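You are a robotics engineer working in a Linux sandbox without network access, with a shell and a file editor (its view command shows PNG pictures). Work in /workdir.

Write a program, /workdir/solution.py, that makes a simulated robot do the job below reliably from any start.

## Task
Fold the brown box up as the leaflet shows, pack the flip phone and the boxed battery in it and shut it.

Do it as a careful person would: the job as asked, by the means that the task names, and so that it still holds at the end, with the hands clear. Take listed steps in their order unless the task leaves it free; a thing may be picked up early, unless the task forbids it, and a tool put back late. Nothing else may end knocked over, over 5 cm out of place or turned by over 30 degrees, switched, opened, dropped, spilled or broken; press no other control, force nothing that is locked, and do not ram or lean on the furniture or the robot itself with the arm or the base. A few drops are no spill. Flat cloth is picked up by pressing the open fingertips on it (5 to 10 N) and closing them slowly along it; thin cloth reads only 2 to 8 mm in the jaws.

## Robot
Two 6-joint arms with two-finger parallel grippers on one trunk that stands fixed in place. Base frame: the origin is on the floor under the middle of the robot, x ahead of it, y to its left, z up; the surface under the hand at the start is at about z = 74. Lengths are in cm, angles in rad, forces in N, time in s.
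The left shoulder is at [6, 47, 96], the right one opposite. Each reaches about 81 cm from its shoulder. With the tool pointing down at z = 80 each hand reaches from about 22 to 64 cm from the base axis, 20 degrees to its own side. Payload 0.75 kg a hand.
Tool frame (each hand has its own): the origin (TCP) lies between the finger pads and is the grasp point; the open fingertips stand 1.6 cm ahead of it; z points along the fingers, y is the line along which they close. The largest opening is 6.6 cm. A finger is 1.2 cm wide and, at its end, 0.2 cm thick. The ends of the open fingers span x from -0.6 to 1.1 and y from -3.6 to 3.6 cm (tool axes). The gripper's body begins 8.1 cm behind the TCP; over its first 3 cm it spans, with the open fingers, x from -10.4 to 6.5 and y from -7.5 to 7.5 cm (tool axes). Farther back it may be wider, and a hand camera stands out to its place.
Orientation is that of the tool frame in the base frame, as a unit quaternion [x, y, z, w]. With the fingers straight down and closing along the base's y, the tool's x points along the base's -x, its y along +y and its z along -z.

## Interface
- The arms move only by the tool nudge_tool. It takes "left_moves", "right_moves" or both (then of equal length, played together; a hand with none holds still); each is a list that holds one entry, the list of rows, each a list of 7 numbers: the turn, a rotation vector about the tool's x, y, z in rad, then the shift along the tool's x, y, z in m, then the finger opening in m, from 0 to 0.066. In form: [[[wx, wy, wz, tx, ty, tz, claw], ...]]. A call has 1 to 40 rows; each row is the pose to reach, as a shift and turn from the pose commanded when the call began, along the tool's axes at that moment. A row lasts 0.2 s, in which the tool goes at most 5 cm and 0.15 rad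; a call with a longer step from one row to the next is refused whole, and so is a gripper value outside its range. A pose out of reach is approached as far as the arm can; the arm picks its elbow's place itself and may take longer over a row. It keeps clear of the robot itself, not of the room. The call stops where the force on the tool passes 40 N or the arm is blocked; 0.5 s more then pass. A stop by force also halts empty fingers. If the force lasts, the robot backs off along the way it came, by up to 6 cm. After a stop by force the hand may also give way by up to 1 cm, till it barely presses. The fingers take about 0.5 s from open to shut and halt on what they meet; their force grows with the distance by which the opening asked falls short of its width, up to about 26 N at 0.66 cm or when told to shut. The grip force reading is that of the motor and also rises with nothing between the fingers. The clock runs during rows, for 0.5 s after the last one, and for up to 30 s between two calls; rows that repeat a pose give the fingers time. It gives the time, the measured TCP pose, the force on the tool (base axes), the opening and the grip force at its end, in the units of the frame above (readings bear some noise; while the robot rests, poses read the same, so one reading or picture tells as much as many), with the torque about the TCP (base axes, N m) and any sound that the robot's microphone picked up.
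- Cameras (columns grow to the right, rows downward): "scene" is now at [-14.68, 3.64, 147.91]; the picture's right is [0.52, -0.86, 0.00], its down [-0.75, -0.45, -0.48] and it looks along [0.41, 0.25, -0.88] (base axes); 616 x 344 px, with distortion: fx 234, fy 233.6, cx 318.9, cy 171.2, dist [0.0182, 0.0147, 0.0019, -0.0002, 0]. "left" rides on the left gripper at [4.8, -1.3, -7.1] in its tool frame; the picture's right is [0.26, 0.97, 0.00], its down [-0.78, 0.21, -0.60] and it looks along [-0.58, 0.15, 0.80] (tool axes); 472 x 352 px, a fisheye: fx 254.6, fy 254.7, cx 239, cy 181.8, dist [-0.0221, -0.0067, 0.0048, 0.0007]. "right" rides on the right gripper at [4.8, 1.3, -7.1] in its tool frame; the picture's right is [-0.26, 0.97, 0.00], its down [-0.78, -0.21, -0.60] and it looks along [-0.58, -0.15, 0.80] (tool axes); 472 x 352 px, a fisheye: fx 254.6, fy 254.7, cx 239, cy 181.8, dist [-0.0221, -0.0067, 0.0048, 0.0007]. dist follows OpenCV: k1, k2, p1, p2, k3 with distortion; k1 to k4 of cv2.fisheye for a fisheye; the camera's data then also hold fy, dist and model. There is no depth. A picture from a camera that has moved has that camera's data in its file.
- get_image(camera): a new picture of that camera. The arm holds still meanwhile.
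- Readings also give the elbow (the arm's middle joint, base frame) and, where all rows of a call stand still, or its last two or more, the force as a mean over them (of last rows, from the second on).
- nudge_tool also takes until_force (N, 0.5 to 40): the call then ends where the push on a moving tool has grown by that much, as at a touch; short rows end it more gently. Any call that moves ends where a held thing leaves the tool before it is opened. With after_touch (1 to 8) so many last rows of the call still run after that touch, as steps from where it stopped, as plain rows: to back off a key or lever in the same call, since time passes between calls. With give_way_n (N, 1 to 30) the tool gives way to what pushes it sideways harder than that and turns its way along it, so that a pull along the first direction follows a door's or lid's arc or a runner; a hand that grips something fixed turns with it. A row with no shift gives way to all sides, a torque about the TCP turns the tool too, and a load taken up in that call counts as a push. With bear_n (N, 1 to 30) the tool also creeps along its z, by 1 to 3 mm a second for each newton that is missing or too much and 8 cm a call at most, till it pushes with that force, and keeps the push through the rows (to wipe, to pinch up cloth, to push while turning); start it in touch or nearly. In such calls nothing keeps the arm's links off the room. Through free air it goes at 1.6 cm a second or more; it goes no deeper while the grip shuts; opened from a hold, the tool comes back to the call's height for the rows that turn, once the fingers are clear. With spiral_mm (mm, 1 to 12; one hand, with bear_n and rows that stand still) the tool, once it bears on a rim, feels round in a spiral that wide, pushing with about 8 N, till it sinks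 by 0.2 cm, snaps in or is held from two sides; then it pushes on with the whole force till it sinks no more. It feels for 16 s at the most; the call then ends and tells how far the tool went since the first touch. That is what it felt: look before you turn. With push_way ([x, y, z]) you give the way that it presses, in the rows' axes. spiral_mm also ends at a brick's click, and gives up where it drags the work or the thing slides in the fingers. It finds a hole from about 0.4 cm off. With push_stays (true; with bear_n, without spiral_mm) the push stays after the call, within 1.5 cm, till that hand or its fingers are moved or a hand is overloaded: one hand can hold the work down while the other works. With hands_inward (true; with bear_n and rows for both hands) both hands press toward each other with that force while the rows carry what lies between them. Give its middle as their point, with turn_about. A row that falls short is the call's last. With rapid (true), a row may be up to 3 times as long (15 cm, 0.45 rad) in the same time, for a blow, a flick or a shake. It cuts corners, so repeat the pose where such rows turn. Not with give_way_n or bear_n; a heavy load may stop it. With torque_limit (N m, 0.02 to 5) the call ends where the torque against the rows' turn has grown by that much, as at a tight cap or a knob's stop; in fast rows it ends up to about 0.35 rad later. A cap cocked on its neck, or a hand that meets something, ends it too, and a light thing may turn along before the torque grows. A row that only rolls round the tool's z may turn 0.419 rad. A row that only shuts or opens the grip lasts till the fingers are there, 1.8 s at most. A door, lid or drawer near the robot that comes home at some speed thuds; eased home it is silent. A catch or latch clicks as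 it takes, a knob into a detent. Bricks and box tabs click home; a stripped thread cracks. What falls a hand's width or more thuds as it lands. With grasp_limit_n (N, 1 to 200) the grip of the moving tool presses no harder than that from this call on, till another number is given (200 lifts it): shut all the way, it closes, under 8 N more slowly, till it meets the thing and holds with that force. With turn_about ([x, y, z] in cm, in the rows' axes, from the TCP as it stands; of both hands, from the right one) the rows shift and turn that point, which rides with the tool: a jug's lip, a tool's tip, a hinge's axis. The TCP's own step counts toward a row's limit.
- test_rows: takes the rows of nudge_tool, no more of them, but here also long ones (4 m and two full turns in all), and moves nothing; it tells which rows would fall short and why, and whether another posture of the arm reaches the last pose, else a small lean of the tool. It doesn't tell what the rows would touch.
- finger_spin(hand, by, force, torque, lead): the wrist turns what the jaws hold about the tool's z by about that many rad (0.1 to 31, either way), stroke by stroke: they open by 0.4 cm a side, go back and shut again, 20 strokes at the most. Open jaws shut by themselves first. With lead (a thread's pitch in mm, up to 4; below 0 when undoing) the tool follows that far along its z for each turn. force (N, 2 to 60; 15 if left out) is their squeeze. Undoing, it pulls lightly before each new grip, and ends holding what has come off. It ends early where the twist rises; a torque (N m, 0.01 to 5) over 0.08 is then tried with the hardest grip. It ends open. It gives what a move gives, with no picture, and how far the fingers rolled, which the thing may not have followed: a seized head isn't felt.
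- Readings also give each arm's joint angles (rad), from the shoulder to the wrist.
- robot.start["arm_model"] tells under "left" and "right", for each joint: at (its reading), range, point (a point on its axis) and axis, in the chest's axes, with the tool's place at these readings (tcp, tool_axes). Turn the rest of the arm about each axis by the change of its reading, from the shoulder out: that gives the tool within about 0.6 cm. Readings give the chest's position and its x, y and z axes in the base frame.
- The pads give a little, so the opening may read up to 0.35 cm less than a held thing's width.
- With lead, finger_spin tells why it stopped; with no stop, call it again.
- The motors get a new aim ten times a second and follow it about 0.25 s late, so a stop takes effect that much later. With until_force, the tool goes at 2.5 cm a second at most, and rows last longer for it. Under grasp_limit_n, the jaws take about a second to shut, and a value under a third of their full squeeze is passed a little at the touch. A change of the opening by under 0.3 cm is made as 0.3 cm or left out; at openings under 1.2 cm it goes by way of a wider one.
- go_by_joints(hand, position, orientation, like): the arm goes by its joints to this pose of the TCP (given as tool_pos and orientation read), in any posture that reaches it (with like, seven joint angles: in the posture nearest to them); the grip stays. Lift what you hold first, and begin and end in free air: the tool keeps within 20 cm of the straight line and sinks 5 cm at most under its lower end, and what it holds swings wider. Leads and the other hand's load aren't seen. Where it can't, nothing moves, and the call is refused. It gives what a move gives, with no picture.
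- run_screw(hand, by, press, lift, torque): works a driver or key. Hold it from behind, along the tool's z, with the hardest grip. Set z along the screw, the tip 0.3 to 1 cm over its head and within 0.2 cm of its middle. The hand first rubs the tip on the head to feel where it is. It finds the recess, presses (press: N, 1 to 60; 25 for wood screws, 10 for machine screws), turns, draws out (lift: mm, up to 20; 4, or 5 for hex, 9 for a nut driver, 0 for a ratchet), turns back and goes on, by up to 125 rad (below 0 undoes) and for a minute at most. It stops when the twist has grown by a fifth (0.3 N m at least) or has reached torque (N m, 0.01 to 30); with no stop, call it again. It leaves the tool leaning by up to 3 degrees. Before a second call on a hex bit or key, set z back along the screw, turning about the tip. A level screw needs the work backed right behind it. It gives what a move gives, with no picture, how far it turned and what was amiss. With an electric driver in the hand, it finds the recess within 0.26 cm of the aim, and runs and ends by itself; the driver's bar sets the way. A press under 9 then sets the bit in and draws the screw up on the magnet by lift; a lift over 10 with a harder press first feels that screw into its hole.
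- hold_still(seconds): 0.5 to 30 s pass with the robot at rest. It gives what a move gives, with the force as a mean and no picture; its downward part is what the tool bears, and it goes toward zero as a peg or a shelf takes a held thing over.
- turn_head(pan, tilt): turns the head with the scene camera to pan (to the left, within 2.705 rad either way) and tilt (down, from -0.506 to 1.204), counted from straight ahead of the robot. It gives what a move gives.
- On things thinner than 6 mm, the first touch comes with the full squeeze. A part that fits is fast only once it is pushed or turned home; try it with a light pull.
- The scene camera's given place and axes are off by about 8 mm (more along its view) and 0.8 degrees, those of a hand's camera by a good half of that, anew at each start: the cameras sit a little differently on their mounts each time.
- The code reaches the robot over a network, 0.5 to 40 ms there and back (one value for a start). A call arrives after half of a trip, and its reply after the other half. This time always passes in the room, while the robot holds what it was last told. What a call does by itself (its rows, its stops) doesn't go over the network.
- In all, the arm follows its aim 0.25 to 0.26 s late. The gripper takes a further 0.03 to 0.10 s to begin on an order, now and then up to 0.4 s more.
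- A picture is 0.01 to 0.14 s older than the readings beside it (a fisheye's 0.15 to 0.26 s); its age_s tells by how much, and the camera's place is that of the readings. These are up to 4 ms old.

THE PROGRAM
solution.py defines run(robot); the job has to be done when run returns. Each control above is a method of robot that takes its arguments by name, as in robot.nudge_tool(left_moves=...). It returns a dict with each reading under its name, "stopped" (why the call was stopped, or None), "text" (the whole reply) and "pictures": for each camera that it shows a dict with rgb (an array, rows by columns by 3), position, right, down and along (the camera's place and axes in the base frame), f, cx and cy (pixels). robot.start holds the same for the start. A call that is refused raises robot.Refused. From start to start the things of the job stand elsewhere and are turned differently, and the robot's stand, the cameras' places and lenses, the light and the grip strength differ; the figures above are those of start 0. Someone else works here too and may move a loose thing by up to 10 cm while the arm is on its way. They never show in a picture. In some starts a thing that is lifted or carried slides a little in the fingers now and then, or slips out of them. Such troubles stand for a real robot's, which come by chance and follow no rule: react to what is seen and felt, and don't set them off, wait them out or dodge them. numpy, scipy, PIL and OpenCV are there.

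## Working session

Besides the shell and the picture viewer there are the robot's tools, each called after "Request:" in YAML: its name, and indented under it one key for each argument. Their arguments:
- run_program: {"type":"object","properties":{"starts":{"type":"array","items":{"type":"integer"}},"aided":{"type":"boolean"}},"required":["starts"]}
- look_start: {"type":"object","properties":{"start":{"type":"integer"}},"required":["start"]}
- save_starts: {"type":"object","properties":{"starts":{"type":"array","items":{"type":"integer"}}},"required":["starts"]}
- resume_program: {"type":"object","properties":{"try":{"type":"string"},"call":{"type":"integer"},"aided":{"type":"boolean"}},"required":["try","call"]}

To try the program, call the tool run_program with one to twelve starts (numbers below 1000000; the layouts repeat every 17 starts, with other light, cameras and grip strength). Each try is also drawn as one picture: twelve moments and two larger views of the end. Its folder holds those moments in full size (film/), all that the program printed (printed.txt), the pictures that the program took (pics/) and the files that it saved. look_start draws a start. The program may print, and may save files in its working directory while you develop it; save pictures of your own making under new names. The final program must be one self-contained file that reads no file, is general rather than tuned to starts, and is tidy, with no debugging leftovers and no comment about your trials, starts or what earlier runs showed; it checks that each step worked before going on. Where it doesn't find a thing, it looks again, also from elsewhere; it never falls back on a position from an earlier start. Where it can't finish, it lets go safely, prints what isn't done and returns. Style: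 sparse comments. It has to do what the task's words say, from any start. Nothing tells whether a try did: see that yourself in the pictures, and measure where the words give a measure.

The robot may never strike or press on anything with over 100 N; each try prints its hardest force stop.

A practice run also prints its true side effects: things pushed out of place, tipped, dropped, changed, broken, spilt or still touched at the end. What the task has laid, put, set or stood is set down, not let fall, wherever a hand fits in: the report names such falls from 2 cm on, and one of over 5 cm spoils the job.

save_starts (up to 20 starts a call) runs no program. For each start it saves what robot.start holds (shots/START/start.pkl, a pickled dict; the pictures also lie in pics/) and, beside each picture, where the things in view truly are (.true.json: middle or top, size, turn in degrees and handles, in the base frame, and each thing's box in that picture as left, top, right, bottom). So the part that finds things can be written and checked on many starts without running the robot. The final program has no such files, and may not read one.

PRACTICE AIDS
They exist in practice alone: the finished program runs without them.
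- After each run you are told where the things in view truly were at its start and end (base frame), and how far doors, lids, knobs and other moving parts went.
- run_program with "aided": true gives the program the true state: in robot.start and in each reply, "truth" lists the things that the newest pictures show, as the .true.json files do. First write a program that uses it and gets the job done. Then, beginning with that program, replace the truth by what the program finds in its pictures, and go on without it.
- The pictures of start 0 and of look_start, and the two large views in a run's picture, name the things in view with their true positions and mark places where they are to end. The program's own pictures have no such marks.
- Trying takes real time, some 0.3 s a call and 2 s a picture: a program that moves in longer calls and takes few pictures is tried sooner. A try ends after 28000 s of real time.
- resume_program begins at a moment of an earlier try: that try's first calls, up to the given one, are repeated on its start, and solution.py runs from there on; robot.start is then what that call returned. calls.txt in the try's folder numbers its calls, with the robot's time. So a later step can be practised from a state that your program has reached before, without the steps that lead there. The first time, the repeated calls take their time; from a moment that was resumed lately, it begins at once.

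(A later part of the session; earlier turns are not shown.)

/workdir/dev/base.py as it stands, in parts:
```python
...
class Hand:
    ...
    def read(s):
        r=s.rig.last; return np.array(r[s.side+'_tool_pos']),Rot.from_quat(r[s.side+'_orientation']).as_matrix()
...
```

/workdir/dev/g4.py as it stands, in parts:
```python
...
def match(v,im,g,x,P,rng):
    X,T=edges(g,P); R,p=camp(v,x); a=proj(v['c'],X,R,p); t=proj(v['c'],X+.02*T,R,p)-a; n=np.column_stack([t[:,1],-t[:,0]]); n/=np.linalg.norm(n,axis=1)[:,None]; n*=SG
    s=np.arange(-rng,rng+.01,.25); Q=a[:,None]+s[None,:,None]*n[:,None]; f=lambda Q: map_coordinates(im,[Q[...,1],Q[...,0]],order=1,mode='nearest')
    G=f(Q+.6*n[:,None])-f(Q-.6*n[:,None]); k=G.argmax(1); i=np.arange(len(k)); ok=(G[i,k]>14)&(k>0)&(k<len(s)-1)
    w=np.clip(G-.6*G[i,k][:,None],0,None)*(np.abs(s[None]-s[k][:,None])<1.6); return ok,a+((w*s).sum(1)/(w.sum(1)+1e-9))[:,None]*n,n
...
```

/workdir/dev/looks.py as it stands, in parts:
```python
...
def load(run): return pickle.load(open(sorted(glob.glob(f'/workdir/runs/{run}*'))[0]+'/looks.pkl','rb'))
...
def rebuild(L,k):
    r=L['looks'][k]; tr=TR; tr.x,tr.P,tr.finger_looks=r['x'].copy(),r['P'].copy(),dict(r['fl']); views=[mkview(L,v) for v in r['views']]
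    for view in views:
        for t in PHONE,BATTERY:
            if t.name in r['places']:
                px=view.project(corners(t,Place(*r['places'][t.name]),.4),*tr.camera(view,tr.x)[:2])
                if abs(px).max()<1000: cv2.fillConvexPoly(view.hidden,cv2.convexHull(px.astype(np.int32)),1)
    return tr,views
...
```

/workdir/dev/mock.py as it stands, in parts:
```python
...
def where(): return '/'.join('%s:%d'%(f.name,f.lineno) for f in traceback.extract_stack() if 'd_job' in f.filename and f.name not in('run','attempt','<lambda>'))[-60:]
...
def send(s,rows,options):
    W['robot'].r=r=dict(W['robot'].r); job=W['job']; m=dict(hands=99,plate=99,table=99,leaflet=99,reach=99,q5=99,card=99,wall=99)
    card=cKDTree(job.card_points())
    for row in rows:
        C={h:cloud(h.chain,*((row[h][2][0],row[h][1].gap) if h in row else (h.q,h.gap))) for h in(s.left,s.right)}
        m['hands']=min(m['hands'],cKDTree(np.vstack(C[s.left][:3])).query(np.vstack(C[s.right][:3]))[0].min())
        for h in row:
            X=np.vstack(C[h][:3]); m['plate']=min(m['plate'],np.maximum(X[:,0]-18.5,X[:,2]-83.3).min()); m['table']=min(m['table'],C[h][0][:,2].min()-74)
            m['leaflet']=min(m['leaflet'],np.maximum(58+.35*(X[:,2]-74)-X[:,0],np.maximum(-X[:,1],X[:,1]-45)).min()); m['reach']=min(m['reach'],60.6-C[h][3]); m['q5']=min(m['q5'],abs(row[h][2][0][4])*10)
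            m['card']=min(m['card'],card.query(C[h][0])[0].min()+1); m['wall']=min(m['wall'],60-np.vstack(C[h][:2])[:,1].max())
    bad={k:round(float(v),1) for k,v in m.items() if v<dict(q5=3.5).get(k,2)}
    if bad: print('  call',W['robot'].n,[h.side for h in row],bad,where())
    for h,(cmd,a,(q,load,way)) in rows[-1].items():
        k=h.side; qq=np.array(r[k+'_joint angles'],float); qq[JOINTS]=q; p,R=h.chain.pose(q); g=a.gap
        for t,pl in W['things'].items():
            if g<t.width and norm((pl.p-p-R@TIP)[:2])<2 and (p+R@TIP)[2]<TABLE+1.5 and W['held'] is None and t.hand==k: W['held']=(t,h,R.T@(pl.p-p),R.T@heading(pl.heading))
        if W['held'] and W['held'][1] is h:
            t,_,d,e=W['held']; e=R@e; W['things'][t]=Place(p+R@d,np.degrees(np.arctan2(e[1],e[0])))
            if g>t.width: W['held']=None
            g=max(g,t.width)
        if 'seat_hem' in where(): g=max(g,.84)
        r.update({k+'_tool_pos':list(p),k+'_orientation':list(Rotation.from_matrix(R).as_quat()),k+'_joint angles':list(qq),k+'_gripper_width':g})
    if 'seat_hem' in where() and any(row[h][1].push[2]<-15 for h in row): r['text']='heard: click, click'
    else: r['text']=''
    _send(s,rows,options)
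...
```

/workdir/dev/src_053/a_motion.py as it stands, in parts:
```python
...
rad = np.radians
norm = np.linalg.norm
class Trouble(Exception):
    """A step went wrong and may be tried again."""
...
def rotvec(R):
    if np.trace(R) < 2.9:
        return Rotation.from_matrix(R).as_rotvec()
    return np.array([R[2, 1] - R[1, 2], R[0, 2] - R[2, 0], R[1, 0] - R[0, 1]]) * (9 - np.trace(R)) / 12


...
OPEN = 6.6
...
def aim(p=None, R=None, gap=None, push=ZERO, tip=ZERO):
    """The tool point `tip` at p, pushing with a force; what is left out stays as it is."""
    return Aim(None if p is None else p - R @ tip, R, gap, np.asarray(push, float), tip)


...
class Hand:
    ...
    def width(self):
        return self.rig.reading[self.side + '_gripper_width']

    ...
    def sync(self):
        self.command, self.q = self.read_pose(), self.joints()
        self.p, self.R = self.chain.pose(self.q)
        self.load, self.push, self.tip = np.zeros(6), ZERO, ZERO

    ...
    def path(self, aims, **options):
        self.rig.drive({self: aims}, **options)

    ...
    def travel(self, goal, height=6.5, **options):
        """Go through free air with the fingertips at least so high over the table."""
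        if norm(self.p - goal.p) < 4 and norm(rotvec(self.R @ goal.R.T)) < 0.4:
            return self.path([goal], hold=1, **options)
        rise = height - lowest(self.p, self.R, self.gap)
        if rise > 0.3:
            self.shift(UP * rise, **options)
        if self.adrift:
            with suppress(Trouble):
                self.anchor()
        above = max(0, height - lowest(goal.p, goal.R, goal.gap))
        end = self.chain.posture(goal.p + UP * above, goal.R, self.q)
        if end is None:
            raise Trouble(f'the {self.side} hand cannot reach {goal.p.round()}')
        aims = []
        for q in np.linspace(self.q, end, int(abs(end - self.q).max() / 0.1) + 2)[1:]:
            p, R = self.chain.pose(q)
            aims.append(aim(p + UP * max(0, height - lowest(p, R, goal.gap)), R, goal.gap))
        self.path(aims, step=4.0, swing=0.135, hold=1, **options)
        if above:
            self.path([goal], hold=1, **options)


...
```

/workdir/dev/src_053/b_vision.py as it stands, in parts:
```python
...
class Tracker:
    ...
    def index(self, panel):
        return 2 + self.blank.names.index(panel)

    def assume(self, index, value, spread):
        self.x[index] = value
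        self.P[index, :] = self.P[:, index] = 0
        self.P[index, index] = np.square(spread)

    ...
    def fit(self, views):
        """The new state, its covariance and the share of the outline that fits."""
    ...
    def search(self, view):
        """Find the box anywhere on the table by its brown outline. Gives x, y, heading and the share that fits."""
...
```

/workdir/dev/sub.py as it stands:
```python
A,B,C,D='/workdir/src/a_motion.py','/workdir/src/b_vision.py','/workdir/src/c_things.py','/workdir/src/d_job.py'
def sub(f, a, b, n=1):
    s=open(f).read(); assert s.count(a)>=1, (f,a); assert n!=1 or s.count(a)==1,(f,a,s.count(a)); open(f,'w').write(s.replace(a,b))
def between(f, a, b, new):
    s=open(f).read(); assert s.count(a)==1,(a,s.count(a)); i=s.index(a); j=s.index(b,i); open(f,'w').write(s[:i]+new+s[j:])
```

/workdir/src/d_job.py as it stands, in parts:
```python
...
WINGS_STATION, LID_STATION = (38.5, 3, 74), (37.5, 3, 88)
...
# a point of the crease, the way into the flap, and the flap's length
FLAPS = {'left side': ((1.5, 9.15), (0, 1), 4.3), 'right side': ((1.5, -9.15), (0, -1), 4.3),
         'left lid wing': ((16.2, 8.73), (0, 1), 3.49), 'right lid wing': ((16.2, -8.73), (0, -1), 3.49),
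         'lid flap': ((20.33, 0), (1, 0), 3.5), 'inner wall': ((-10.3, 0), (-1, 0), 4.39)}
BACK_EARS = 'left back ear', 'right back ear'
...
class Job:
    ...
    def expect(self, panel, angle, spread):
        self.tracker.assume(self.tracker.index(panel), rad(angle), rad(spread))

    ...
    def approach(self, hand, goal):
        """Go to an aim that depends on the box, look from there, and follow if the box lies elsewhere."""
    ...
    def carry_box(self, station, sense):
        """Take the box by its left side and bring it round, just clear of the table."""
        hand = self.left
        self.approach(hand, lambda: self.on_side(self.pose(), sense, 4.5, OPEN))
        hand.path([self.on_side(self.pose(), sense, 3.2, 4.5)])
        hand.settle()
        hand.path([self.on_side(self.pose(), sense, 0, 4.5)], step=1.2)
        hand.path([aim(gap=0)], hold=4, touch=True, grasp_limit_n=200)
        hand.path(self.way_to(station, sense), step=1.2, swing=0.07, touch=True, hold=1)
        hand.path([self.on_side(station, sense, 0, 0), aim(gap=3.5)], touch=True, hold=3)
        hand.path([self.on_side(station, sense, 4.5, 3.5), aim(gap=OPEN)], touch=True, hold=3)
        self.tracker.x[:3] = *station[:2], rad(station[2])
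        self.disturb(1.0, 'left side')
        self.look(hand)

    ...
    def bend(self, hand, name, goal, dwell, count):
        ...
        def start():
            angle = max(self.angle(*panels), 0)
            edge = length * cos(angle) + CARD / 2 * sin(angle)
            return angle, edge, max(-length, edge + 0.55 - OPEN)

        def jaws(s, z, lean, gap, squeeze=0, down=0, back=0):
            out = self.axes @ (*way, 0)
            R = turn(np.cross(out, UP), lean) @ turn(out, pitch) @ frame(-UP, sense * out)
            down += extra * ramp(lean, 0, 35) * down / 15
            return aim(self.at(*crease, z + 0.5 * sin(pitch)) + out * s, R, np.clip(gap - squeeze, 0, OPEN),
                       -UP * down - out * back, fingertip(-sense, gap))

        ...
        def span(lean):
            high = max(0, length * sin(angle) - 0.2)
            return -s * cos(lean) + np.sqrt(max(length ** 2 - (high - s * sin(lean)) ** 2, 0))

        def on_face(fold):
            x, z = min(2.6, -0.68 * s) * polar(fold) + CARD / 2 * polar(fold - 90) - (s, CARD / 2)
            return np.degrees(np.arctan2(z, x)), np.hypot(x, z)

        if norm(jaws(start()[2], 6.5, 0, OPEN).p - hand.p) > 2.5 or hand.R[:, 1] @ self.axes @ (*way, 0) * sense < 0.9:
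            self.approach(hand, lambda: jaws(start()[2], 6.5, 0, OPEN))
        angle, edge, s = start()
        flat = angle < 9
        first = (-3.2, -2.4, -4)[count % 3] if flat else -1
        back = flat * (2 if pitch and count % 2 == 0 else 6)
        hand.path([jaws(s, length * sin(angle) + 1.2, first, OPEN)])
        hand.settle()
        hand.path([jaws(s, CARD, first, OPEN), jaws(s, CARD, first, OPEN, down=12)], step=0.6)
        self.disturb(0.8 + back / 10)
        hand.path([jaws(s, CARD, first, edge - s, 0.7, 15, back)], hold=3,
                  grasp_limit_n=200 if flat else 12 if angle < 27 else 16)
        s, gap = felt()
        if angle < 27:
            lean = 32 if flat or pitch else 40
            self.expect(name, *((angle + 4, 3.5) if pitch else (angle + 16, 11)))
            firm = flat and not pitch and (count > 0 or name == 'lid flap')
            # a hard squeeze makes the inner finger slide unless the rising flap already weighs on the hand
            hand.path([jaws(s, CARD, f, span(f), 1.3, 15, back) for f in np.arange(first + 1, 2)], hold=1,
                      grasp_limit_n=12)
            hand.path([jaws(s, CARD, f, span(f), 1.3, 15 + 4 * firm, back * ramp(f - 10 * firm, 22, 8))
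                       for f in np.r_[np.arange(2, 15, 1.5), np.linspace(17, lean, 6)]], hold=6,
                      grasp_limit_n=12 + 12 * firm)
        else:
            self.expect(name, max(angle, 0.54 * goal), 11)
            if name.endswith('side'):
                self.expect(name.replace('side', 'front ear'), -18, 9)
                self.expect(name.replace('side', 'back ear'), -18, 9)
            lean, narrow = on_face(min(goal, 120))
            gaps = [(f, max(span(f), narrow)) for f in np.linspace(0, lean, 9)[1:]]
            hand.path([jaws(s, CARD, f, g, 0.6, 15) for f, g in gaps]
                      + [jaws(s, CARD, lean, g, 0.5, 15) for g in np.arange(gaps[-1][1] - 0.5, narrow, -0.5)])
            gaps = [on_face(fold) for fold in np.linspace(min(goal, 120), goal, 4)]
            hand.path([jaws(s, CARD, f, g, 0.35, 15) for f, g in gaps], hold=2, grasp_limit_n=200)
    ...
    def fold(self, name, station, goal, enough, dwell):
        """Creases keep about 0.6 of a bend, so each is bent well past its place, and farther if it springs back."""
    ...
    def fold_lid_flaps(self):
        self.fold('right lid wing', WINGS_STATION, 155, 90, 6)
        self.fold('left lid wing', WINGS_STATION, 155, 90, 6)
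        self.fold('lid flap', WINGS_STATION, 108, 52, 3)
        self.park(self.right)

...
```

```bash
cd /workdir && cat > dev/passes.py <<'EOF'
# per bend pass: flap, start angle, stage, max force, peak angle, end angle
import re,sys,glob
import numpy as np
rows=[]
for d in sorted(sum((glob.glob(f'/workdir/runs/{r}*') for r in sys.argv[1:]),[])):
    cur=None; ang={}; P=None
    for l in open(d+'/out.txt'):
        m=re.match(r'MARK (fold_(?:ls|rs|rlW|llW|lf|front))\.',l)
        if m: cur=m[1][5:].replace('front','iw')
        if l.startswith('#'):
            isb=re.search(r'bend:(\d+) ',l)
            if isb and P is None: P=dict(run=d.split('/')[-1],f=cur,a0=ang.get(cur,0),F=0,peak=0,n=l.split()[0],lines=0,ev=0,stop='')
            for k,v in re.findall(r'(\w+)=(-?\d+)',l): ang[k]=int(v)
            if isb:
                F=np.array(re.search(r'F \[(.*?)\]',l)[1].split(),float); P['F']=max(P['F'],np.linalg.norm(F)); P['peak']=max(P['peak'],ang.get(cur,0)); P['lines']+=1
        if P and l.startswith('   !') and 'held thing' not in l: P['stop']+='R' if 'reach' in l else 'F'
        if P and (re.match(r'LOOK\d+ \S+ \S*(bend|recover):\d+ ',l)):
            m=re.search(cur+r'=(-?\d+)\(([-+.\d]+)',l); P['a1']=ang.get(cur,0); P['err']=m[2] if m else ''; rows.append(P); P=None
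for f in 'ls','rs','rlW','llW','lf':
    print(f, '; '.join('%d>%d>%d F%.0f%s'%(p['a0'],p['peak'],p['a1'],p['F'],p['stop']) for p in sorted((p for p in rows if p['f']==f and p['a0']>=12),key=lambda p:p['a0'])))
EOF
python3 dev/passes.py 045 046 047 048 049 050 051 053
```

```text
ls 12>51>23 F23; 12>65>32 F23; 12>31>31 F22F; 13>71>36 F27; 13>13>12 F26; 14>70>35 F29; 14>67>33 F26; 14>69>35 F29; 14>72>36 F27; 14>72>36 F29; 14>65>32 F26; 14>70>34 F29; 15>67>33 F24; 15>69>35 F29; 16>73>35 F33; 16>68>34 F25; 17>72>36 F27; 17>73>36 F23; 17>57>26 F22; 17>58>27 F26; 18>98>49 F22; 18>60>28 F22; 19>72>36 F23; 20>96>51 F22; 23>64>31 F22; 25>62>32 F36F; 26>118>75 F27; 27>137>82 F28; 28>134>80 F30; 28>126>71 F23; 31>141>84 F28; 31>31>13 F26; 32>140>83 F24; 32>142>87 F29; 32>32>12 F23; 33>141>84 F27; 33>141>86 F27; 34>144>88 F29; 34>140>86 F27; 35>138>82 F31; 35>140>84 F24; 35>141>84 F27; 35>141>84 F25; 36>141>86 F25; 36>140>85 F26; 36>139>85 F28; 36>134>72 F28; 36>136>80 F26; 36>142>86 F29; 49>139>82 F20; 51>142>87 F27; 71>145>91 F23; 72>145>90 F25; 75>145>90 F26; 80>144>90 F26; 80>144>88 F26; 82>144>89 F25; 82>144>90 F24; 83>145>90 F24; 83>146>93 F24; 84>145>92 F25; 84>148>91 F25; 84>144>90 F26; 84>146>90 F24; 85>144>90 F24; 86>148>93 F25; 86>148>92 F23; 86>145>91 F25; 87>148>92 F26; 87>149>92 F24F
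rs 12>52>24 F19; 12>48>21 F18; 13>51>22 F16; 14>50>22 F23; 14>52>23 F20; 14>58>28 F17; 14>58>27 F18; 15>54>24 F16; 17>58>30 F20; 18>26>26 F19; 18>28>23 F21; 18>62>30 F18; 18>58>26 F21; 18>60>28 F18; 21>42>30 F22; 22>70>35 F23; 22>69>36 F19; 22>63>32 F19; 23>72>35 F19; 23>66>32 F14; 24>71>35 F18; 24>69>34 F21; 26>68>30 F22; 26>70>35 F20; 27>69>36 F14; 27>69>34 F19; 28>125>70 F21; 28>79>44 F29; 30>137>81 F22; 30>125>70 F18; 30>140>84 F23; 30>126>75 F20; 30>138>82 F22; 32>140>84 F23; 32>140>83 F25; 34>123>71 F21; 34>141>85 F20; 35>139>83 F22; 35>139>82 F26; 35>125>68 F21; 35>139>83 F26; 36>144>87 F25; 36>138>82 F19; 44>138>84 F22; 68>143>87 F18; 70>142>87 F18; 70>144>90 F23; 71>144>88 F20; 75>144>89 F24; 81>131>81 F17R; 82>144>88 F24; 82>143>87 F20; 82>144>88 F22; 83>142>87 F21; 83>141>85 F20; 83>144>88 F23; 84>143>88 F19; 84>144>88 F21; 84>143>88 F17; 85>140>84 F14; 85>140>85 F23
rlW 12>52>24 F18; 14>58>25 F17; 17>70>35 F17; 18>63>30 F15; 18>64>32 F17; 19>117>62 F17; 19>104>53 F18; 20>62>29 F15; 20>70>34 F19; 20>101>51 F19; 22>114>61 F18; 24>66>31 F13; 24>126>77 F20; 25>155>92 F26; 25>149>86 F21; 26>123>78 F22; 29>143>84 F22; 30>147>85 F23; 31>158>93 F21; 31>109>62 F24; 32>150>87 F19; 34>133>80 F23; 35>162>95 F20; 51>131>72 F19R; 53>165>98 F23; 61>162>96 F22; 62>167>99 F18; 62>139>85 F18R; 62>139>74 F19R; 72>132>75 F17R; 74>74>74 F8F; 74>139>77 F15R; 75>75>75 F4F; 75>131>75 F15R; 75>137>78 F18R; 77>138>79 F17R; 77>77>77 F6F; 77>170>101 F20; 78>172>102 F23; 78>78>78 F2F; 78>130>78 F13R; 78>139>80 F19R; 79>163>89 F39F; 80>170>101 F24; 80>80>80 F5F; 80>139>80 F16; 80>124>80 F19R; 80>139>81 F19R; 81>81>81 F7F; 81>126>81 F17R; 81>81>81 F9F; 81>138>81 F20R; 84>164>98 F20; 85>164>100 F21; 85>129>88 F17R; 86>156>93 F15; 87>164>98 F21; 88>88>88 F12F; 88>132>90 F20RR
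llW 16>111>57 F22; 18>103>55 F25; 18>112>58 F17; 19>116>60 F32; 20>151>89 F24; 20>122>65 F19; 20>147>85 F28; 20>120>62 F22; 20>106>54 F20; 20>60>28 F25; 20>119>61 F17; 21>118>61 F20; 22>112>59 F20; 23>116>61 F22; 28>156>95 F31; 39>161>95 F26; 54>163>97 F23; 55>162>99 F23; 57>166>98 F25; 58>161>92 F23; 59>165>98 F26; 61>162>97 F25; 61>155>96 F24; 61>155>96 F23; 62>164>97 F26; 65>161>98 F24; 85>168>99 F22; 89>166>100 F24
lf 12>103>52 F17; 14>77>39 F28; 15>103>54 F20; 15>74>37 F23; 16>73>37 F22; 17>62>30 F27; 17>105>54 F18; 18>67>33 F26; 20>112>58 F18; 21>71>34 F24; 21>111>57 F21; 21>108>55 F20; 26>105>61 F29; 30>111>64 F28; 33>111>56 F24; 34>130>70 F25; 34>129>71 F24; 37>122>66 F26; 37>120>61 F23; 39>133>72 F25
```

```bash
cd /workdir && cat > dev/wide.py <<'EOF'
import sys,re; sys.argv,args=sys.argv[:1],sys.argv[1:]
exec(open('/workdir/dev/looks.py').read())
sig,mean=float(args[0]),args[1]; out=[]
for d in sorted(sum((glob.glob(f'/workdir/runs/{r}*') for r in args[2:]),[])):
    L=load(d.split('/')[-1])
    for k,r in enumerate(L['looks']):
        if not re.search(r'(bend|recover):\d+$',r['where']): continue
        tr,views=rebuild(L,k)
        for n in 'left side','right side','left lid wing','right lid wing','lid flap':
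            i=tr.index(n)
            if r['P'][i,i]>rad(10)**2 and n in r['fresh']:
                tr.assume(i,tr.x[i] if mean=='same' else rad(float(mean)),rad(sig)); t0=time.time()
                x,P,sh=tr.fit(views); e=np.degrees(x[i])-r['ang'][n]; e0=np.degrees(r['post'][i])-r['ang'][n]; out.append(e)
                if abs(e)>4 or abs(e0)>4: print(d[-12:],k,n,'true %.0f'%r['ang'][n],'err %.1f (was %.1f)'%(e,e0),np.array(sh),'%.1fs'%(time.time()-t0),flush=True)
print(len(out),'rms',np.sqrt(np.mean(np.clip(out,-10,10)**2)))
EOF
(python3 dev/wide.py 28 55 051 > /tmp/w1.txt &  python3 dev/wide.py 28 55 053 > /tmp/w2.txt; wait); cat /tmp/w1.txt /tmp/w2.txt
```

```text
/051_start18 14 left side true 12 err 7.4 (was 16.8) [0.95 0.98] 0.7s
/051_start18 15 left side true 23 err 3.6 (was 19.4) [0.97 0.95] 0.8s
/051_start18 16 left side true 31 err 3.7 (was 4.0) [0.98 0.97] 0.8s
/051_start18 24 right side true 8 err 0.5 (was 19.3) [0.94 0.87] 0.8s
/051_start18 25 right side true 14 err 1.9 (was 18.5) [0.95 0.85] 0.9s
/051_start18 67 right lid wing true 18 err 6.5 (was 21.7) [0.98 0.97] 1.1s
/051_start18 75 left lid wing true 16 err 8.3 (was 23.9) [0.99 0.94] 1.0s
/051_start18 76 left lid wing true 57 err 1.1 (was 29.5) [0.99 0.94] 0.9s
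/051_start18 79 lid flap true 6 err 0.8 (was 17.0) [0.99 0.93] 1.0s
/051_start18 84 lid flap true 34 err 1.8 (was 23.8) [0.99 0.91] 0.9s
/051_start19 15 left side true 7 err 0.3 (was 16.4) [1.   0.96] 0.8s
/051_start19 16 left side true 18 err 2.3 (was 17.6) [1.   0.95] 0.6s
/051_start19 17 left side true 49 err 0.9 (was 30.7) [1.   0.97] 0.7s
/051_start19 25 right side true 4 err 0.7 (was 17.0) [0.96 0.87] 0.9s
/051_start19 30 right side true 24 err 0.6 (was 16.6) [0.98 0.87] 1.0s
/051_start19 31 right side true 35 err 0.1 (was 45.9) [0.97 0.84] 0.6s
/051_start19 67 right lid wing true 8 err 0.1 (was 16.3) [0.96 0.96] 1.1s
/051_start19 68 right lid wing true 24 err 4.2 (was 19.0) [0.95 0.92] 0.8s
/051_start19 75 left lid wing true 5 err 3.1 (was 18.8) [1.   0.97] 0.9s
/051_start19 76 left lid wing true 23 err 4.4 (was 19.9) [1.   0.97] 1.1s
/051_start19 77 left lid wing true 61 err 1.3 (was 25.6) [0.99 0.95] 1.0s
/051_start19 80 lid flap true 3 err -0.1 (was 16.1) [1.   0.94] 1.0s
/051_start19 85 lid flap true 15 err 1.1 (was 16.9) [1.  0.9] 0.7s
/051_start19 86 lid flap true 37 err 0.4 (was 21.3) [1.   0.88] 1.0s
/051_start20 15 left side true 12 err 2.7 (was 18.5) [0.99 0.98] 0.7s
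/051_start20 25 right side true 12 err -0.2 (was 15.7) [0.97 0.88] 0.9s
/051_start20 30 right side true 34 err 0.0 (was 46.9) [0.97 0.82] 0.9s
/051_start20 68 right lid wing true 20 err 7.1 (was 20.6) [0.96 0.97] 0.9s
/051_start20 73 right lid wing true 84 err 1.6 (was 4.8) [0.99 0.97] 1.0s
/051_start20 76 left lid wing true 20 err 6.1 (was 21.5) [1.   0.96] 1.0s
/051_start20 77 left lid wing true 62 err 0.6 (was 24.7) [0.99 0.92] 1.0s
/051_start20 84 lid flap true 21 err 1.1 (was 17.1) [1.   0.93] 0.8s
/051_start21 14 left side true 2 err -0.0 (was 16.3) [0.99 0.98] 0.8s
/051_start21 18 left side true 32 err 1.6 (was 47.9) [0.99 0.97] 0.8s
/051_start21 24 right side true 4 err 1.1 (was 17.4) [0.94 0.87] 0.9s
/051_start21 29 right side true 28 err 0.5 (was 53.3) [0.97 0.83] 0.7s
/051_start21 65 right lid wing true 9 err 7.8 (was 21.4) [0.96 0.98] 0.9s
/051_start21 66 right lid wing true 26 err 3.8 (was 4.3) [0.96 0.94] 1.1s
/051_start21 74 left lid wing true 20 err 6.9 (was 22.3) [1.   0.98] 1.1s
/051_start21 75 left lid wing true 54 err 1.2 (was 32.6) [0.99 0.97] 1.1s
/051_start21 82 lid flap true 0 err -0.2 (was 16.3) [0.91 0.93] 1.0s
/051_start21 87 lid flap true 8 err 0.7 (was 17.1) [1.   0.94] 1.0s
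/051_start21 92 lid flap true 34 err 1.2 (was 24.2) [0.99 0.95] 1.0s
/051_start22 15 left side true 14 err 2.9 (was 18.5) [0.98 0.97] 0.6s
/051_start22 16 left side true 34 err 2.2 (was 45.6) [0.99 0.96] 0.7s
/051_start22 21 right side true 10 err 1.4 (was 16.5) [0.96 0.95] 0.8s
/051_start22 26 right side true 30 err -0.1 (was 51.3) [0.95 0.94] 0.8s
/051_start22 62 right lid wing true 19 err 3.4 (was 17.4) [0.99 0.92] 1.1s
/051_start22 63 right lid wing true 53 err 1.2 (was 33.2) [0.98 0.94] 1.1s
/051_start22 68 left lid wing true 20 err 6.2 (was 22.5) [0.99 0.92] 1.1s
/051_start22 69 left lid wing true 28 err 4.0 (was 5.0) [0.99 0.92] 1.2s
/051_start22 75 lid flap true 6 err -0.2 (was 16.0) [0.99 0.92] 1.0s
/051_start25 14 left side true 4 err -0.1 (was 16.2) [1.   0.98] 0.8s
/051_start25 15 left side true 8 err -0.6 (was 15.8) [1.   0.97] 0.6s
/051_start25 16 left side true 18 err 2.3 (was 18.4) [1.   0.97] 0.7s
/051_start25 17 left side true 28 err 3.7 (was 51.8) [0.99 0.98] 0.8s
/051_start25 25 right side true 5 err 2.1 (was 18.3) [0.98 0.79] 0.8s
/051_start25 30 right side true 27 err 0.2 (was 16.2) [0.98 0.77] 0.9s
/051_start25 36 right side true 84 err 0.2 (was 4.2) [0.98 0.8 ] 2.5s
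/051_start25 67 right lid wing true 10 err 3.1 (was 16.6) [0.96 0.99] 1.0s
/051_start25 68 right lid wing true 20 err 5.5 (was 4.8) [0.97 0.94] 1.0s
/051_start25 80 left lid wing true 18 err 8.1 (was 22.9) [0.99 0.99] 1.1s
/051_start25 87 lid flap true 5 err -0.3 (was 15.9) [1.   0.96] 0.8s
/051_start25 92 lid flap true 10 err 0.7 (was 16.9) [1.   0.96] 0.7s
131 rms 2.439478781271517
/053_start27 15 left side true 11 err 3.0 (was 18.8) [0.99 0.98] 0.7s
/053_start27 16 left side true 25 err 3.4 (was 54.6) [0.99 0.97] 0.8s
/053_start27 17 left side true 32 err -0.7 (was 29.0) [0.98 1.   0.97] 3.4s
/053_start27 19 left side true 13 err 20.0 (was 67.3) [0.95 0.98] 1.8s
/053_start27 20 left side true 31 err 0.6 (was 27.0) [0.99 1.   0.97] 3.4s
/053_start27 22 left side true 13 err 15.6 (was 66.9) [0.96 0.98] 2.0s
/053_start27 23 left side true 12 err 14.3 (was 85.1) [0.97 0.98] 1.8s
/053_start28 15 left side true 3 err -0.3 (was 16.3) [1.   0.97] 0.6s
/053_start28 19 left side true 27 err 3.1 (was 52.7) [1.   0.96] 0.8s
/053_start28 26 right side true 7 err 3.0 (was 18.9) [0.98 0.89] 0.9s
/053_start28 31 right side true 30 err 0.2 (was 51.4) [0.98 0.9 ] 0.8s
/053_start28 65 right lid wing true 17 err 2.5 (was 17.9) [0.96 0.93] 1.0s
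/053_start28 72 left lid wing true 0 err 6.8 (was 23.3) [0.99 0.97] 1.0s
/053_start28 73 left lid wing true 7 err 7.8 (was 23.8) [1.   0.96] 0.9s
/053_start28 74 left lid wing true 39 err 2.8 (was 45.1) [1.   0.95] 1.2s
/053_start28 78 lid flap true 1 err 0.8 (was 16.9) [0.98 0.98] 1.0s
/053_start28 79 lid flap true 3 err 0.4 (was 16.7) [1.   0.98] 0.8s
/053_start28 80 lid flap true 17 err 1.3 (was 17.0) [1.   0.96] 1.0s
/053_start28 81 lid flap true 30 err 2.1 (was 28.7) [0.99 0.95] 0.9s
/053_start29 14 left side true 6 err 0.1 (was 16.5) [0.99 0.93] 0.6s
/053_start29 18 left side true 33 err 1.9 (was 46.9) [0.93 0.92] 0.7s
/053_start29 25 right side true 8 err 2.8 (was 18.5) [0.9  0.81] 0.9s
/053_start29 30 right side true 36 err 0.1 (was 45.3) [0.91 0.81] 0.8s
/053_start29 67 right lid wing true 20 err 2.0 (was 16.5) [0.99 0.97] 1.0s
/053_start29 68 right lid wing true 51 err 0.4 (was 32.3) [0.98 0.95] 0.9s
/053_start29 90 right lid wing true 80 err 1.0 (was 9.6) [1.   0.98] 0.9s
/053_start32 14 left side true 6 err 0.6 (was 16.7) [1.   0.98] 0.8s
/053_start32 15 left side true 20 err 1.9 (was 17.7) [1.   0.96] 0.8s
/053_start32 16 left side true 51 err 1.3 (was 28.9) [1.   0.97] 0.9s
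/053_start32 22 right side true 5 err 2.3 (was 18.5) [0.98 0.92] 0.9s
/053_start32 23 right side true 18 err 0.9 (was 16.9) [0.98 0.85] 1.0s
/053_start32 67 right lid wing true 8 err 0.7 (was 16.0) [0.97 0.97] 0.9s
/053_start32 68 right lid wing true 25 err 4.5 (was 2.8) [0.98 0.95] 1.0s
/053_start32 75 left lid wing true 21 err 5.5 (was 21.7) [1.   0.94] 0.9s
/053_start32 76 left lid wing true 61 err 1.1 (was 22.3) [0.99 0.94] 1.0s
/053_start32 80 lid flap true 17 err 4.2 (was 16.6) [0.99 0.97] 0.9s
/053_start33 14 left side true 15 err 3.5 (was 19.0) [1.   0.98] 0.9s
/053_start33 15 left side true 35 err 4.0 (was 45.2) [0.99 0.98] 0.8s
/053_start33 21 right side true 7 err 3.7 (was 19.6) [0.99 0.86] 0.9s
/053_start33 26 right side true 28 err 0.0 (was 53.0) [0.99 0.86] 0.8s
/053_start33 63 right lid wing true 12 err 5.9 (was 17.5) [0.97 0.95] 1.0s
/053_start33 70 right lid wing true 79 err 0.1 (was 10.4) [0.99 0.92] 0.8s
/053_start33 75 left lid wing true 18 err 7.2 (was 22.3) [1.   0.92] 1.1s
/053_start33 76 left lid wing true 58 err 1.3 (was 25.7) [0.99 0.89] 1.2s
/053_start33 80 lid flap true 18 err 4.8 (was 17.9) [0.99 0.96] 0.9s
/053_start33 81 lid flap true 33 err 2.3 (was 25.5) [0.99 0.96] 1.1s
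/053_start34 14 left side true 4 err 0.4 (was 16.6) [0.98 0.89] 0.8s
/053_start34 18 left side true 34 err 1.1 (was 46.0) [1.   0.91] 0.8s
/053_start34 24 right side true 13 err 1.8 (was 17.6) [0.92 0.83] 1.0s
/053_start34 66 right lid wing true 5 err 6.3 (was 20.6) [0.95 0.99] 1.0s
/053_start34 67 right lid wing true 31 err 2.6 (was 52.3) [0.97 0.96] 1.1s
/053_start34 82 left lid wing true 20 err 4.7 (was 21.8) [0.99 0.99] 1.1s
/053_start34 83 left lid wing true 61 err 1.2 (was 22.3) [0.99 0.98] 1.0s
/053_start34 87 lid flap true 16 err 0.7 (was 15.9) [1.   0.99] 1.1s
/053_start34 88 lid flap true 37 err 0.5 (was 21.0) [1.   0.99] 1.0s
115 rms 2.697576151133999
```

```bash
cd /workdir && grep -h "carry_box" runs/05[13]*/out.txt | grep -E "g0\.[0-9]+" | sed -E 's/.* (g0\.[0-9]+) .*/\1/' | sort | uniq -c; grep -l "reach" runs/04[5-9]*/out.txt runs/05*/out.txt; grep -h -B1 -A1 "out of reach" runs/045*/out.txt | cut -c1-200 | head -20
python3 - <<'EOF'
exec(open('/workdir/dev/sub.py').read())
sub(A,"""        if norm(self.p - goal.p) < 4 and norm(rotvec(self.R @ goal.R.T)) < 0.4:
""","""        if not self.adrift and norm(self.p - goal.p) < 4 and norm(rotvec(self.R @ goal.R.T)) < 0.4:
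""")
sub(A,"""            for cm, angle in re.findall(r'short by ([\\d.]+) cm and ([\\d.]+) rad', text):
                for hand in paths:
                    hand.adrift = True
                if float(cm) > 1.3 or float(angle) > 0.15:
                    raise Trouble('a pose was out of reach')
""","""            for cm, angle in re.findall(r'short by ([\\d.]+) cm and ([\\d.]+) rad', text):
                for hand in paths:
                    hand.sync()
                    hand.adrift = True
                if rows or float(cm) > 1.3 or float(angle) > 0.15:
                    raise Trouble('a pose was out of reach')
""")
sub(D,"""        if norm(jaws(start()[2], 6.5, 0, OPEN).p - hand.p) > 2.5 or hand.R[:, 1] @ self.axes @ (*way, 0) * sense < 0.9:
            self.approach(hand, lambda: jaws(start()[2], 6.5, 0, OPEN))
        angle, edge, s = start()
        flat = angle < 9
""","""        def ready():
            return jaws(start()[2], 6.5, 0, OPEN)

        if hand.adrift or norm(ready().p - hand.p) > 2.5 or hand.R[:, 1] @ ready().R[:, 1] < 0.9:
            self.approach(hand, ready)
        angle, edge, s = start()
        flat, low = angle < 9, angle < (30 if name.endswith('side') else 27)
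        self.expect(name, *((angle + 4, 3.5) if pitch else (angle + 14, 18) if low else (max(angle, 0.54 * goal), 26)))
""")
sub(D,"grasp_limit_n=200 if flat else 12 if angle < 27 else 16)","grasp_limit_n=200 if flat else 12 if low else 16)")
sub(D,"""        if angle < 27:
            lean = 32 if flat or pitch else 40
            self.expect(name, *((angle + 4, 3.5) if pitch else (angle + 16, 11)))
""","""        if low:
            lean = 32 if flat or pitch else 40
""")
sub(D,"""            self.expect(name, max(angle, 0.54 * goal), 11)
""","")
sub(D,"""        hand.path([aim(gap=0)], hold=4, touch=True, grasp_limit_n=200)
        hand.path(self.way_to""","""        hand.path([aim(gap=0)], hold=4, touch=True, grasp_limit_n=200)
        if hand.width() < 0.08:
            self.expect('left side', 60, 25)
            raise Trouble('the jaws missed the side')
        hand.path(self.way_to""")
sub(D,"self.fold('right lid wing', WINGS_STATION, 155, 90, 6)","self.fold('right lid wing', (38.5, 3, 90), 155, 90, 6)")
EOF
python3 dev/mock.py 12 10
```

```text
     40 g0.00
     68 g0.18
    104 g0.19
     28 g0.20
runs/045_start0/out.txt
runs/045_start13/out.txt
runs/045_start6/out.txt
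runs/045_start9/out.txt
runs/051_start22/out.txt
runs/053_start29/out.txt
runs/053_start33/out.txt
runs/053_start34/out.txt
#207 fold_sides:1192/fold:1185/bend:1164 l [ 1.3 -4.6  0.1] e [-0.2  0.4 -0.2] g2.95 F [ 1. -6. 13.] rs=131 box[31.7 14.2  6. ]
   ! #208 left hand out of reach, approached as far as the arm can: row 1 (row 1: the arm can't take that pose from this posture; short by 0.0 cm and 0.052 rad)
#208 fold_sides:1192/fold:1185/bend:1167 l [ 1.4 -5.3  2.5] e [0. 0. 0.] g3.39 F [ 0. -1.  1.] rs=122
TROUBLE #208 a pose was out of reach ['where:1808', 'fold_sides:1192', 'where:1808', 'fold:1185', 'bend:1167', 'path:195']
#209 recover_:1816/recover:1719/withdraw:1696 l [ 1.4 -5.1  2.5] e [ 0.   0.2 -0. ] g1.89 F [ 0. -3.  7.] rs=136 box[31.7 14.5  6. ]
--
#459 fold_lid_flaps:1195/fold:1185/bend:1164 l [16.3 -4.9  0.2] e [ 0.1  0.5 -0. ] g2.38 F [ 7. -1. 16.] rlW=139 box[37.1  2.9 79. ]
   ! #460 left hand out of reach, approached as far as the arm can: row 1 (row 1: the arm can't take that pose from this posture; short by 0.0 cm and 0.07 rad)
#460 fold_lid_flaps:1195/fold:1185/bend:1167 l [16.2 -5.1  2.4] e [0. 0. 0.] g2.55 F [-1.  1.  1.] rlW=134
TROUBLE #460 a pose was out of reach ['where:1808', 'fold_lid_flaps:1195', 'where:1808', 'fold:1185', 'bend:1167', 'path:195']
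#461 recover_:1816/recover:1719/withdraw:1696 l [16.4 -4.3  2. ] e [ 0.2  0.9 -0.4] g1.12 F [ 6. -3.  8.] rlW=159 box[36.7  3.1 80. ]
--
MARK move_box.18 468 t=692
   ! #469 left hand out of reach, approached as far as the arm can: row 18 (row 18: the arm would meet the robot's body; short by 1.0 cm and 0.017 rad)
#469 ry_box:1063/approach:981/travel:988/travel:225 l [ 0.6 11.   6.1] e [0. 0. 0.] g6.60 F [-3.  8.  2.] 
TROUBLE #469 a pose was out of reach ['where:1808', 'fold_lid_flaps:1195', 'where:1808', 'fold:1184', 'where:1808', 'move_box:1084']
#470 recover_:1816/recover:1719/withdraw:1696 l [-0.5 11.   6.7] e [-1.1  0.   0.6] g6.60 F [-3.  9.  1.] 
--
#498 fold_lid_flaps:1195/fold:1185/bend:1164 l [16.4 -4.2  0.3] e [0.2 0.9 0. ] g2.67 F [ 8. -2. 11.] rlW=129 box[37.8  3.3 76. ]
   ! #499 left hand out of reach, approached as far as the arm can: row 1 (row 1: the arm can't take that pose from this posture; short by 0.0 cm and 0.07 rad)
start 12 [ 35.8  17.  -12. ] (array([50.1, 40.5]), 49.0) (array([ 50.8, -13. ]), 194.0)
  call 0 ['right'] {'reach': 2.0} survey:175/park:170
  TROUBLE the jaws missed the side ['fold_sides:380', 'fold:370', 'move_box:264', 'carry_box:247']
  end calls 71 t 172 pics 47 cpu 4
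start 10 [ 41.8  18.7 -14. ] (array([53.5, 40. ]), 122.0) (array([ 49.8, -14. ]), 236.0)
  call 30 ['left'] {'leaflet': 0.8} clear_table:738/set_aside:728/take:680
  call 31 ['left'] {'leaflet': -0.1} clear_table:738/set_aside:728/take:682
  call 32 ['left'] {'leaflet': -0.1} clear_table:738/set_aside:728/take:684
  call 33 ['left'] {'leaflet': 0.4} clear_table:738/set_aside:728/carry:700
  TROUBLE the jaws missed the side ['fold_sides:380', 'fold:370', 'move_box:264', 'carry_box:247']
  end calls 77 t 179 pics 49 cpu 5
```

```bash
cd /workdir && python3 - <<'EOF'
exec(open('/workdir/dev/sub.py').read())
sub('/workdir/dev/mock.py',"        if 'seat_hem' in where(): g=max(g,.84)\n","        if 'seat_hem' in where(): g=max(g,.84)\n        if 'carry_box' in where(): g=max(g,.19)\n")
sub('/workdir/dev/mock.py',"dict(q5=3.5)","dict(q5=float(os.environ.get('Q5',3.5)))")
EOF
Q5=5.5 python3 dev/mock.py 12 | cut -c1-150; python3 - <<'EOF'
import pickle,numpy as np,sys
sys.argv=sys.argv[:1]
exec(open('/workdir/dev/looks.py').read())
EOF
grep -n "joint" runs/053_start29/printed.txt | head -3
```

```text
start 12 [ 35.8  17.  -12. ] (array([50.1, 40.5]), 49.0) (array([ 50.8, -13. ]), 194.0)
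  call 0 ['right'] {'reach': 2.0} survey:175/park:170
  call 10 ['right'] {'q5': 5.3} survey:187/travel:165
  call 79 ['left'] {'q5': 3.6} fold_sides:380/fold:373/bend:341
  call 80 ['left'] {'q5': 3.6} fold_sides:380/fold:373/bend:357
  call 85 ['left'] {'q5': 3.5} fold_sides:380/fold:373/bend:341
  call 86 ['left'] {'q5': 3.6} fold_sides:380/fold:373/bend:357
  call 90 ['left'] {'q5': 3.5} fold_sides:380/fold:373/bend:350
  call 91 ['left'] {'q5': 3.5} fold_sides:380/fold:373/bend:353
  call 93 ['left'] {'q5': 3.5} fold_sides:380/fold:373/bend:357
  call 97 ['left'] {'q5': 3.4} fold_sides:380/fold:373/bend:350
  call 98 ['left'] {'q5': 3.5} fold_sides:380/fold:373/bend:353
  call 100 ['left'] {'q5': 3.5} fold_sides:380/fold:373/bend:357
  call 113 ['right'] {'q5': 4.9} fold_ears:460/fold_ear:424
  call 114 ['right'] {'q5': 5.1} fold_ears:460/fold_ear:428
  call 117 ['right'] {'q5': 5.2} fold_ears:460/fold_ear:437
  call 118 ['right'] {'q5': 5.0} fold_ears:460/fold_ear:439
  call 136 ['right'] {'q5': 5.3} fold_ears:458/hold_down:275/approach:158/travel:165
  call 137 ['right'] {'q5': 4.8} fold_ears:458/hold_down:276
  call 138 ['right'] {'q5': 4.7} fold_ears:458/hold_down:278
  call 142 ['left'] {'hands': 1.4} fold_ears:460/fold_ear:428
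  call 161 ['right'] {'q5': 4.7} fold_ears:461/let_go:282
  call 189 ['right'] {'table': 1.8} fold_front:587/raise_front_wall:498
  call 196 ['right'] {'q5': 5.5} fold_front:588/roll_hem:524
  call 197 ['right'] {'q5': 5.4} fold_front:588/roll_hem:524
  call 198 ['right'] {'q5': 5.0} fold_front:588/roll_hem:526
  call 221 ['left'] {'q5': 4.1} fold_lid_flaps:383/fold:373/bend:341
  call 222 ['left'] {'q5': 4.1} fold_lid_flaps:383/fold:373/bend:357
  call 227 ['left'] {'q5': 4.1} fold_lid_flaps:383/fold:373/bend:341
  call 228 ['left'] {'q5': 4.1} fold_lid_flaps:383/fold:373/bend:357
  call 232 ['left'] {'q5': 4.0} fold_lid_flaps:383/fold:373/bend:350
  call 233 ['left'] {'q5': 4.0} fold_lid_flaps:383/fold:373/bend:353
  call 235 ['left'] {'q5': 4.0} fold_lid_flaps:383/fold:373/bend:357
  call 239 ['left'] {'q5': 4.0} fold_lid_flaps:383/fold:373/bend:350
  call 240 ['left'] {'q5': 4.0} fold_lid_flaps:383/fold:373/bend:353
  call 242 ['left'] {'q5': 4.0} fold_lid_flaps:383/fold:373/bend:357
  call 277 ['right'] {'q5': 4.2} _lid_flaps:385/fold:372/hold_hem:789/approach:158/travel:165
  call 278 ['right'] {'q5': 4.4} fold_lid_flaps:385/fold:372/hold_hem:790
  call 279 ['right'] {'q5': 4.4} fold_lid_flaps:385/fold:372/hold_hem:792
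  call 300 ['right'] {'q5': 3.8} fold_lid_flaps:386/park:170
  call 301 ['right'] {'q5': 4.1} fold_lid_flaps:386/park:170
  call 355 ['left'] {'card': 1.2} shut:893/swing_lid:842
  call 358 ['left'] {'card': 1.5} shut:893/swing_lid:846
  call 361 ['right', 'left'] {'q5': 5.4} shut:894/tuck_flap:862
  call 362 ['right', 'left'] {'q5': 5.3} shut:894/tuck_flap:862
  call 363 ['right', 'left'] {'q5': 5.2} shut:894/tuck_flap:862
  call 364 ['right', 'left'] {'q5': 5.1} shut:894/tuck_flap:862
  call 365 ['right', 'left'] {'q5': 5.1} shut:894/tuck_flap:865
  end calls 375 t 844 pics 178 cpu 15
```

```bash
cd /workdir && cat > dev/mock_extra.py <<'EOF'
if 'ST' in os.environ: exec(os.environ['ST'])
EOF
for h in 0 -6; do echo "== $h"; ST="SIDES_STATION=(31.5,13,$h)" Q5=5.5 python3 dev/mock.py 12 | grep -E "fold_sides|move_box|TROUBLE|end" | cut -c1-150; done; grep -n "SIDES_STATION" src/d_job.py; cat dev/src_043/d_job.py | grep -n "STATION" | head
```

```text
== 0
  call 79 ['left'] {'q5': 4.4} fold_sides:380/fold:373/bend:341
  call 80 ['left'] {'q5': 4.4} fold_sides:380/fold:373/bend:357
  call 85 ['left'] {'q5': 4.3} fold_sides:380/fold:373/bend:341
  call 86 ['left'] {'q5': 4.4} fold_sides:380/fold:373/bend:357
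  call 90 ['left'] {'q5': 4.3} fold_sides:380/fold:373/bend:350
  call 91 ['left'] {'q5': 4.4} fold_sides:380/fold:373/bend:353
  call 93 ['left'] {'q5': 4.4} fold_sides:380/fold:373/bend:357
  call 97 ['left'] {'q5': 4.3} fold_sides:380/fold:373/bend:350
  call 98 ['left'] {'q5': 4.4} fold_sides:380/fold:373/bend:353
  call 100 ['left'] {'q5': 4.4} fold_sides:380/fold:373/bend:357
  call 221 ['left'] {'q5': 4.1} fold_lid_flaps:383/fold:373/bend:341
  call 222 ['left'] {'q5': 4.1} fold_lid_flaps:383/fold:373/bend:357
  call 227 ['left'] {'q5': 4.1} fold_lid_flaps:383/fold:373/bend:341
  call 228 ['left'] {'q5': 4.1} fold_lid_flaps:383/fold:373/bend:357
  call 232 ['left'] {'q5': 4.0} fold_lid_flaps:383/fold:373/bend:350
  call 233 ['left'] {'q5': 4.0} fold_lid_flaps:383/fold:373/bend:353
  call 235 ['left'] {'q5': 4.0} fold_lid_flaps:383/fold:373/bend:357
  call 239 ['left'] {'q5': 4.0} fold_lid_flaps:383/fold:373/bend:350
  call 240 ['left'] {'q5': 4.0} fold_lid_flaps:383/fold:373/bend:353
  call 242 ['left'] {'q5': 4.0} fold_lid_flaps:383/fold:373/bend:357
  end calls 375 t 844 pics 178 cpu 14
== -6
  call 79 ['left'] {'q5': 5.0} fold_sides:380/fold:373/bend:341
  call 80 ['left'] {'q5': 5.0} fold_sides:380/fold:373/bend:357
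  call 85 ['left'] {'q5': 5.0} fold_sides:380/fold:373/bend:341
  call 86 ['left'] {'q5': 5.0} fold_sides:380/fold:373/bend:357
  call 90 ['left'] {'q5': 5.0} fold_sides:380/fold:373/bend:350
  call 91 ['left'] {'q5': 5.1} fold_sides:380/fold:373/bend:353
  call 93 ['left'] {'q5': 5.0} fold_sides:380/fold:373/bend:357
  call 97 ['left'] {'q5': 5.0} fold_sides:380/fold:373/bend:350
  call 98 ['left'] {'q5': 5.0} fold_sides:380/fold:373/bend:353
  call 100 ['left'] {'q5': 5.0} fold_sides:380/fold:373/bend:357
  call 221 ['left'] {'q5': 4.1} fold_lid_flaps:383/fold:373/bend:341
  call 222 ['left'] {'q5': 4.1} fold_lid_flaps:383/fold:373/bend:357
  call 227 ['left'] {'q5': 4.1} fold_lid_flaps:383/fold:373/bend:341
  call 228 ['left'] {'q5': 4.1} fold_lid_flaps:383/fold:373/bend:357
  call 232 ['left'] {'q5': 4.0} fold_lid_flaps:383/fold:373/bend:350
  call 233 ['left'] {'q5': 4.0} fold_lid_flaps:383/fold:373/bend:353
  call 235 ['left'] {'q5': 4.0} fold_lid_flaps:383/fold:373/bend:357
  call 239 ['left'] {'q5': 4.0} fold_lid_flaps:383/fold:373/bend:350
  call 240 ['left'] {'q5': 4.0} fold_lid_flaps:383/fold:373/bend:353
  call 242 ['left'] {'q5': 4.0} fold_lid_flaps:383/fold:373/bend:357
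  end calls 375 t 844 pics 178 cpu 14
5:SIDES_STATION, EARS_STATION, HEM_STATION = (31.5, 13, 8), (38.7, 3, 86), (38, 2, 86)
380:        self.fold('right side', SIDES_STATION, 150, 86.5, 12)
4:SIDES_STATION, HEM_STATION, WINGS_STATION, LID_STATION = (31.5, 13, 8), (38.7, 3, 86), (38.5, 3, 74), (37.5, 3, 88)
350:        self.fold('right side', SIDES_STATION, 150, 87.5, 12)
353:        self.fold('right lid wing', WINGS_STATION, 160, 90, 6)
354:        self.fold('left lid wing', WINGS_STATION, 160, 90, 6)
355:        self.fold('lid flap', WINGS_STATION, 108, 52, 3)
420:            self.move_box(HEM_STATION)
434:                self.move_box(HEM_STATION, 2)
694:            self.move_box(LID_STATION)
```

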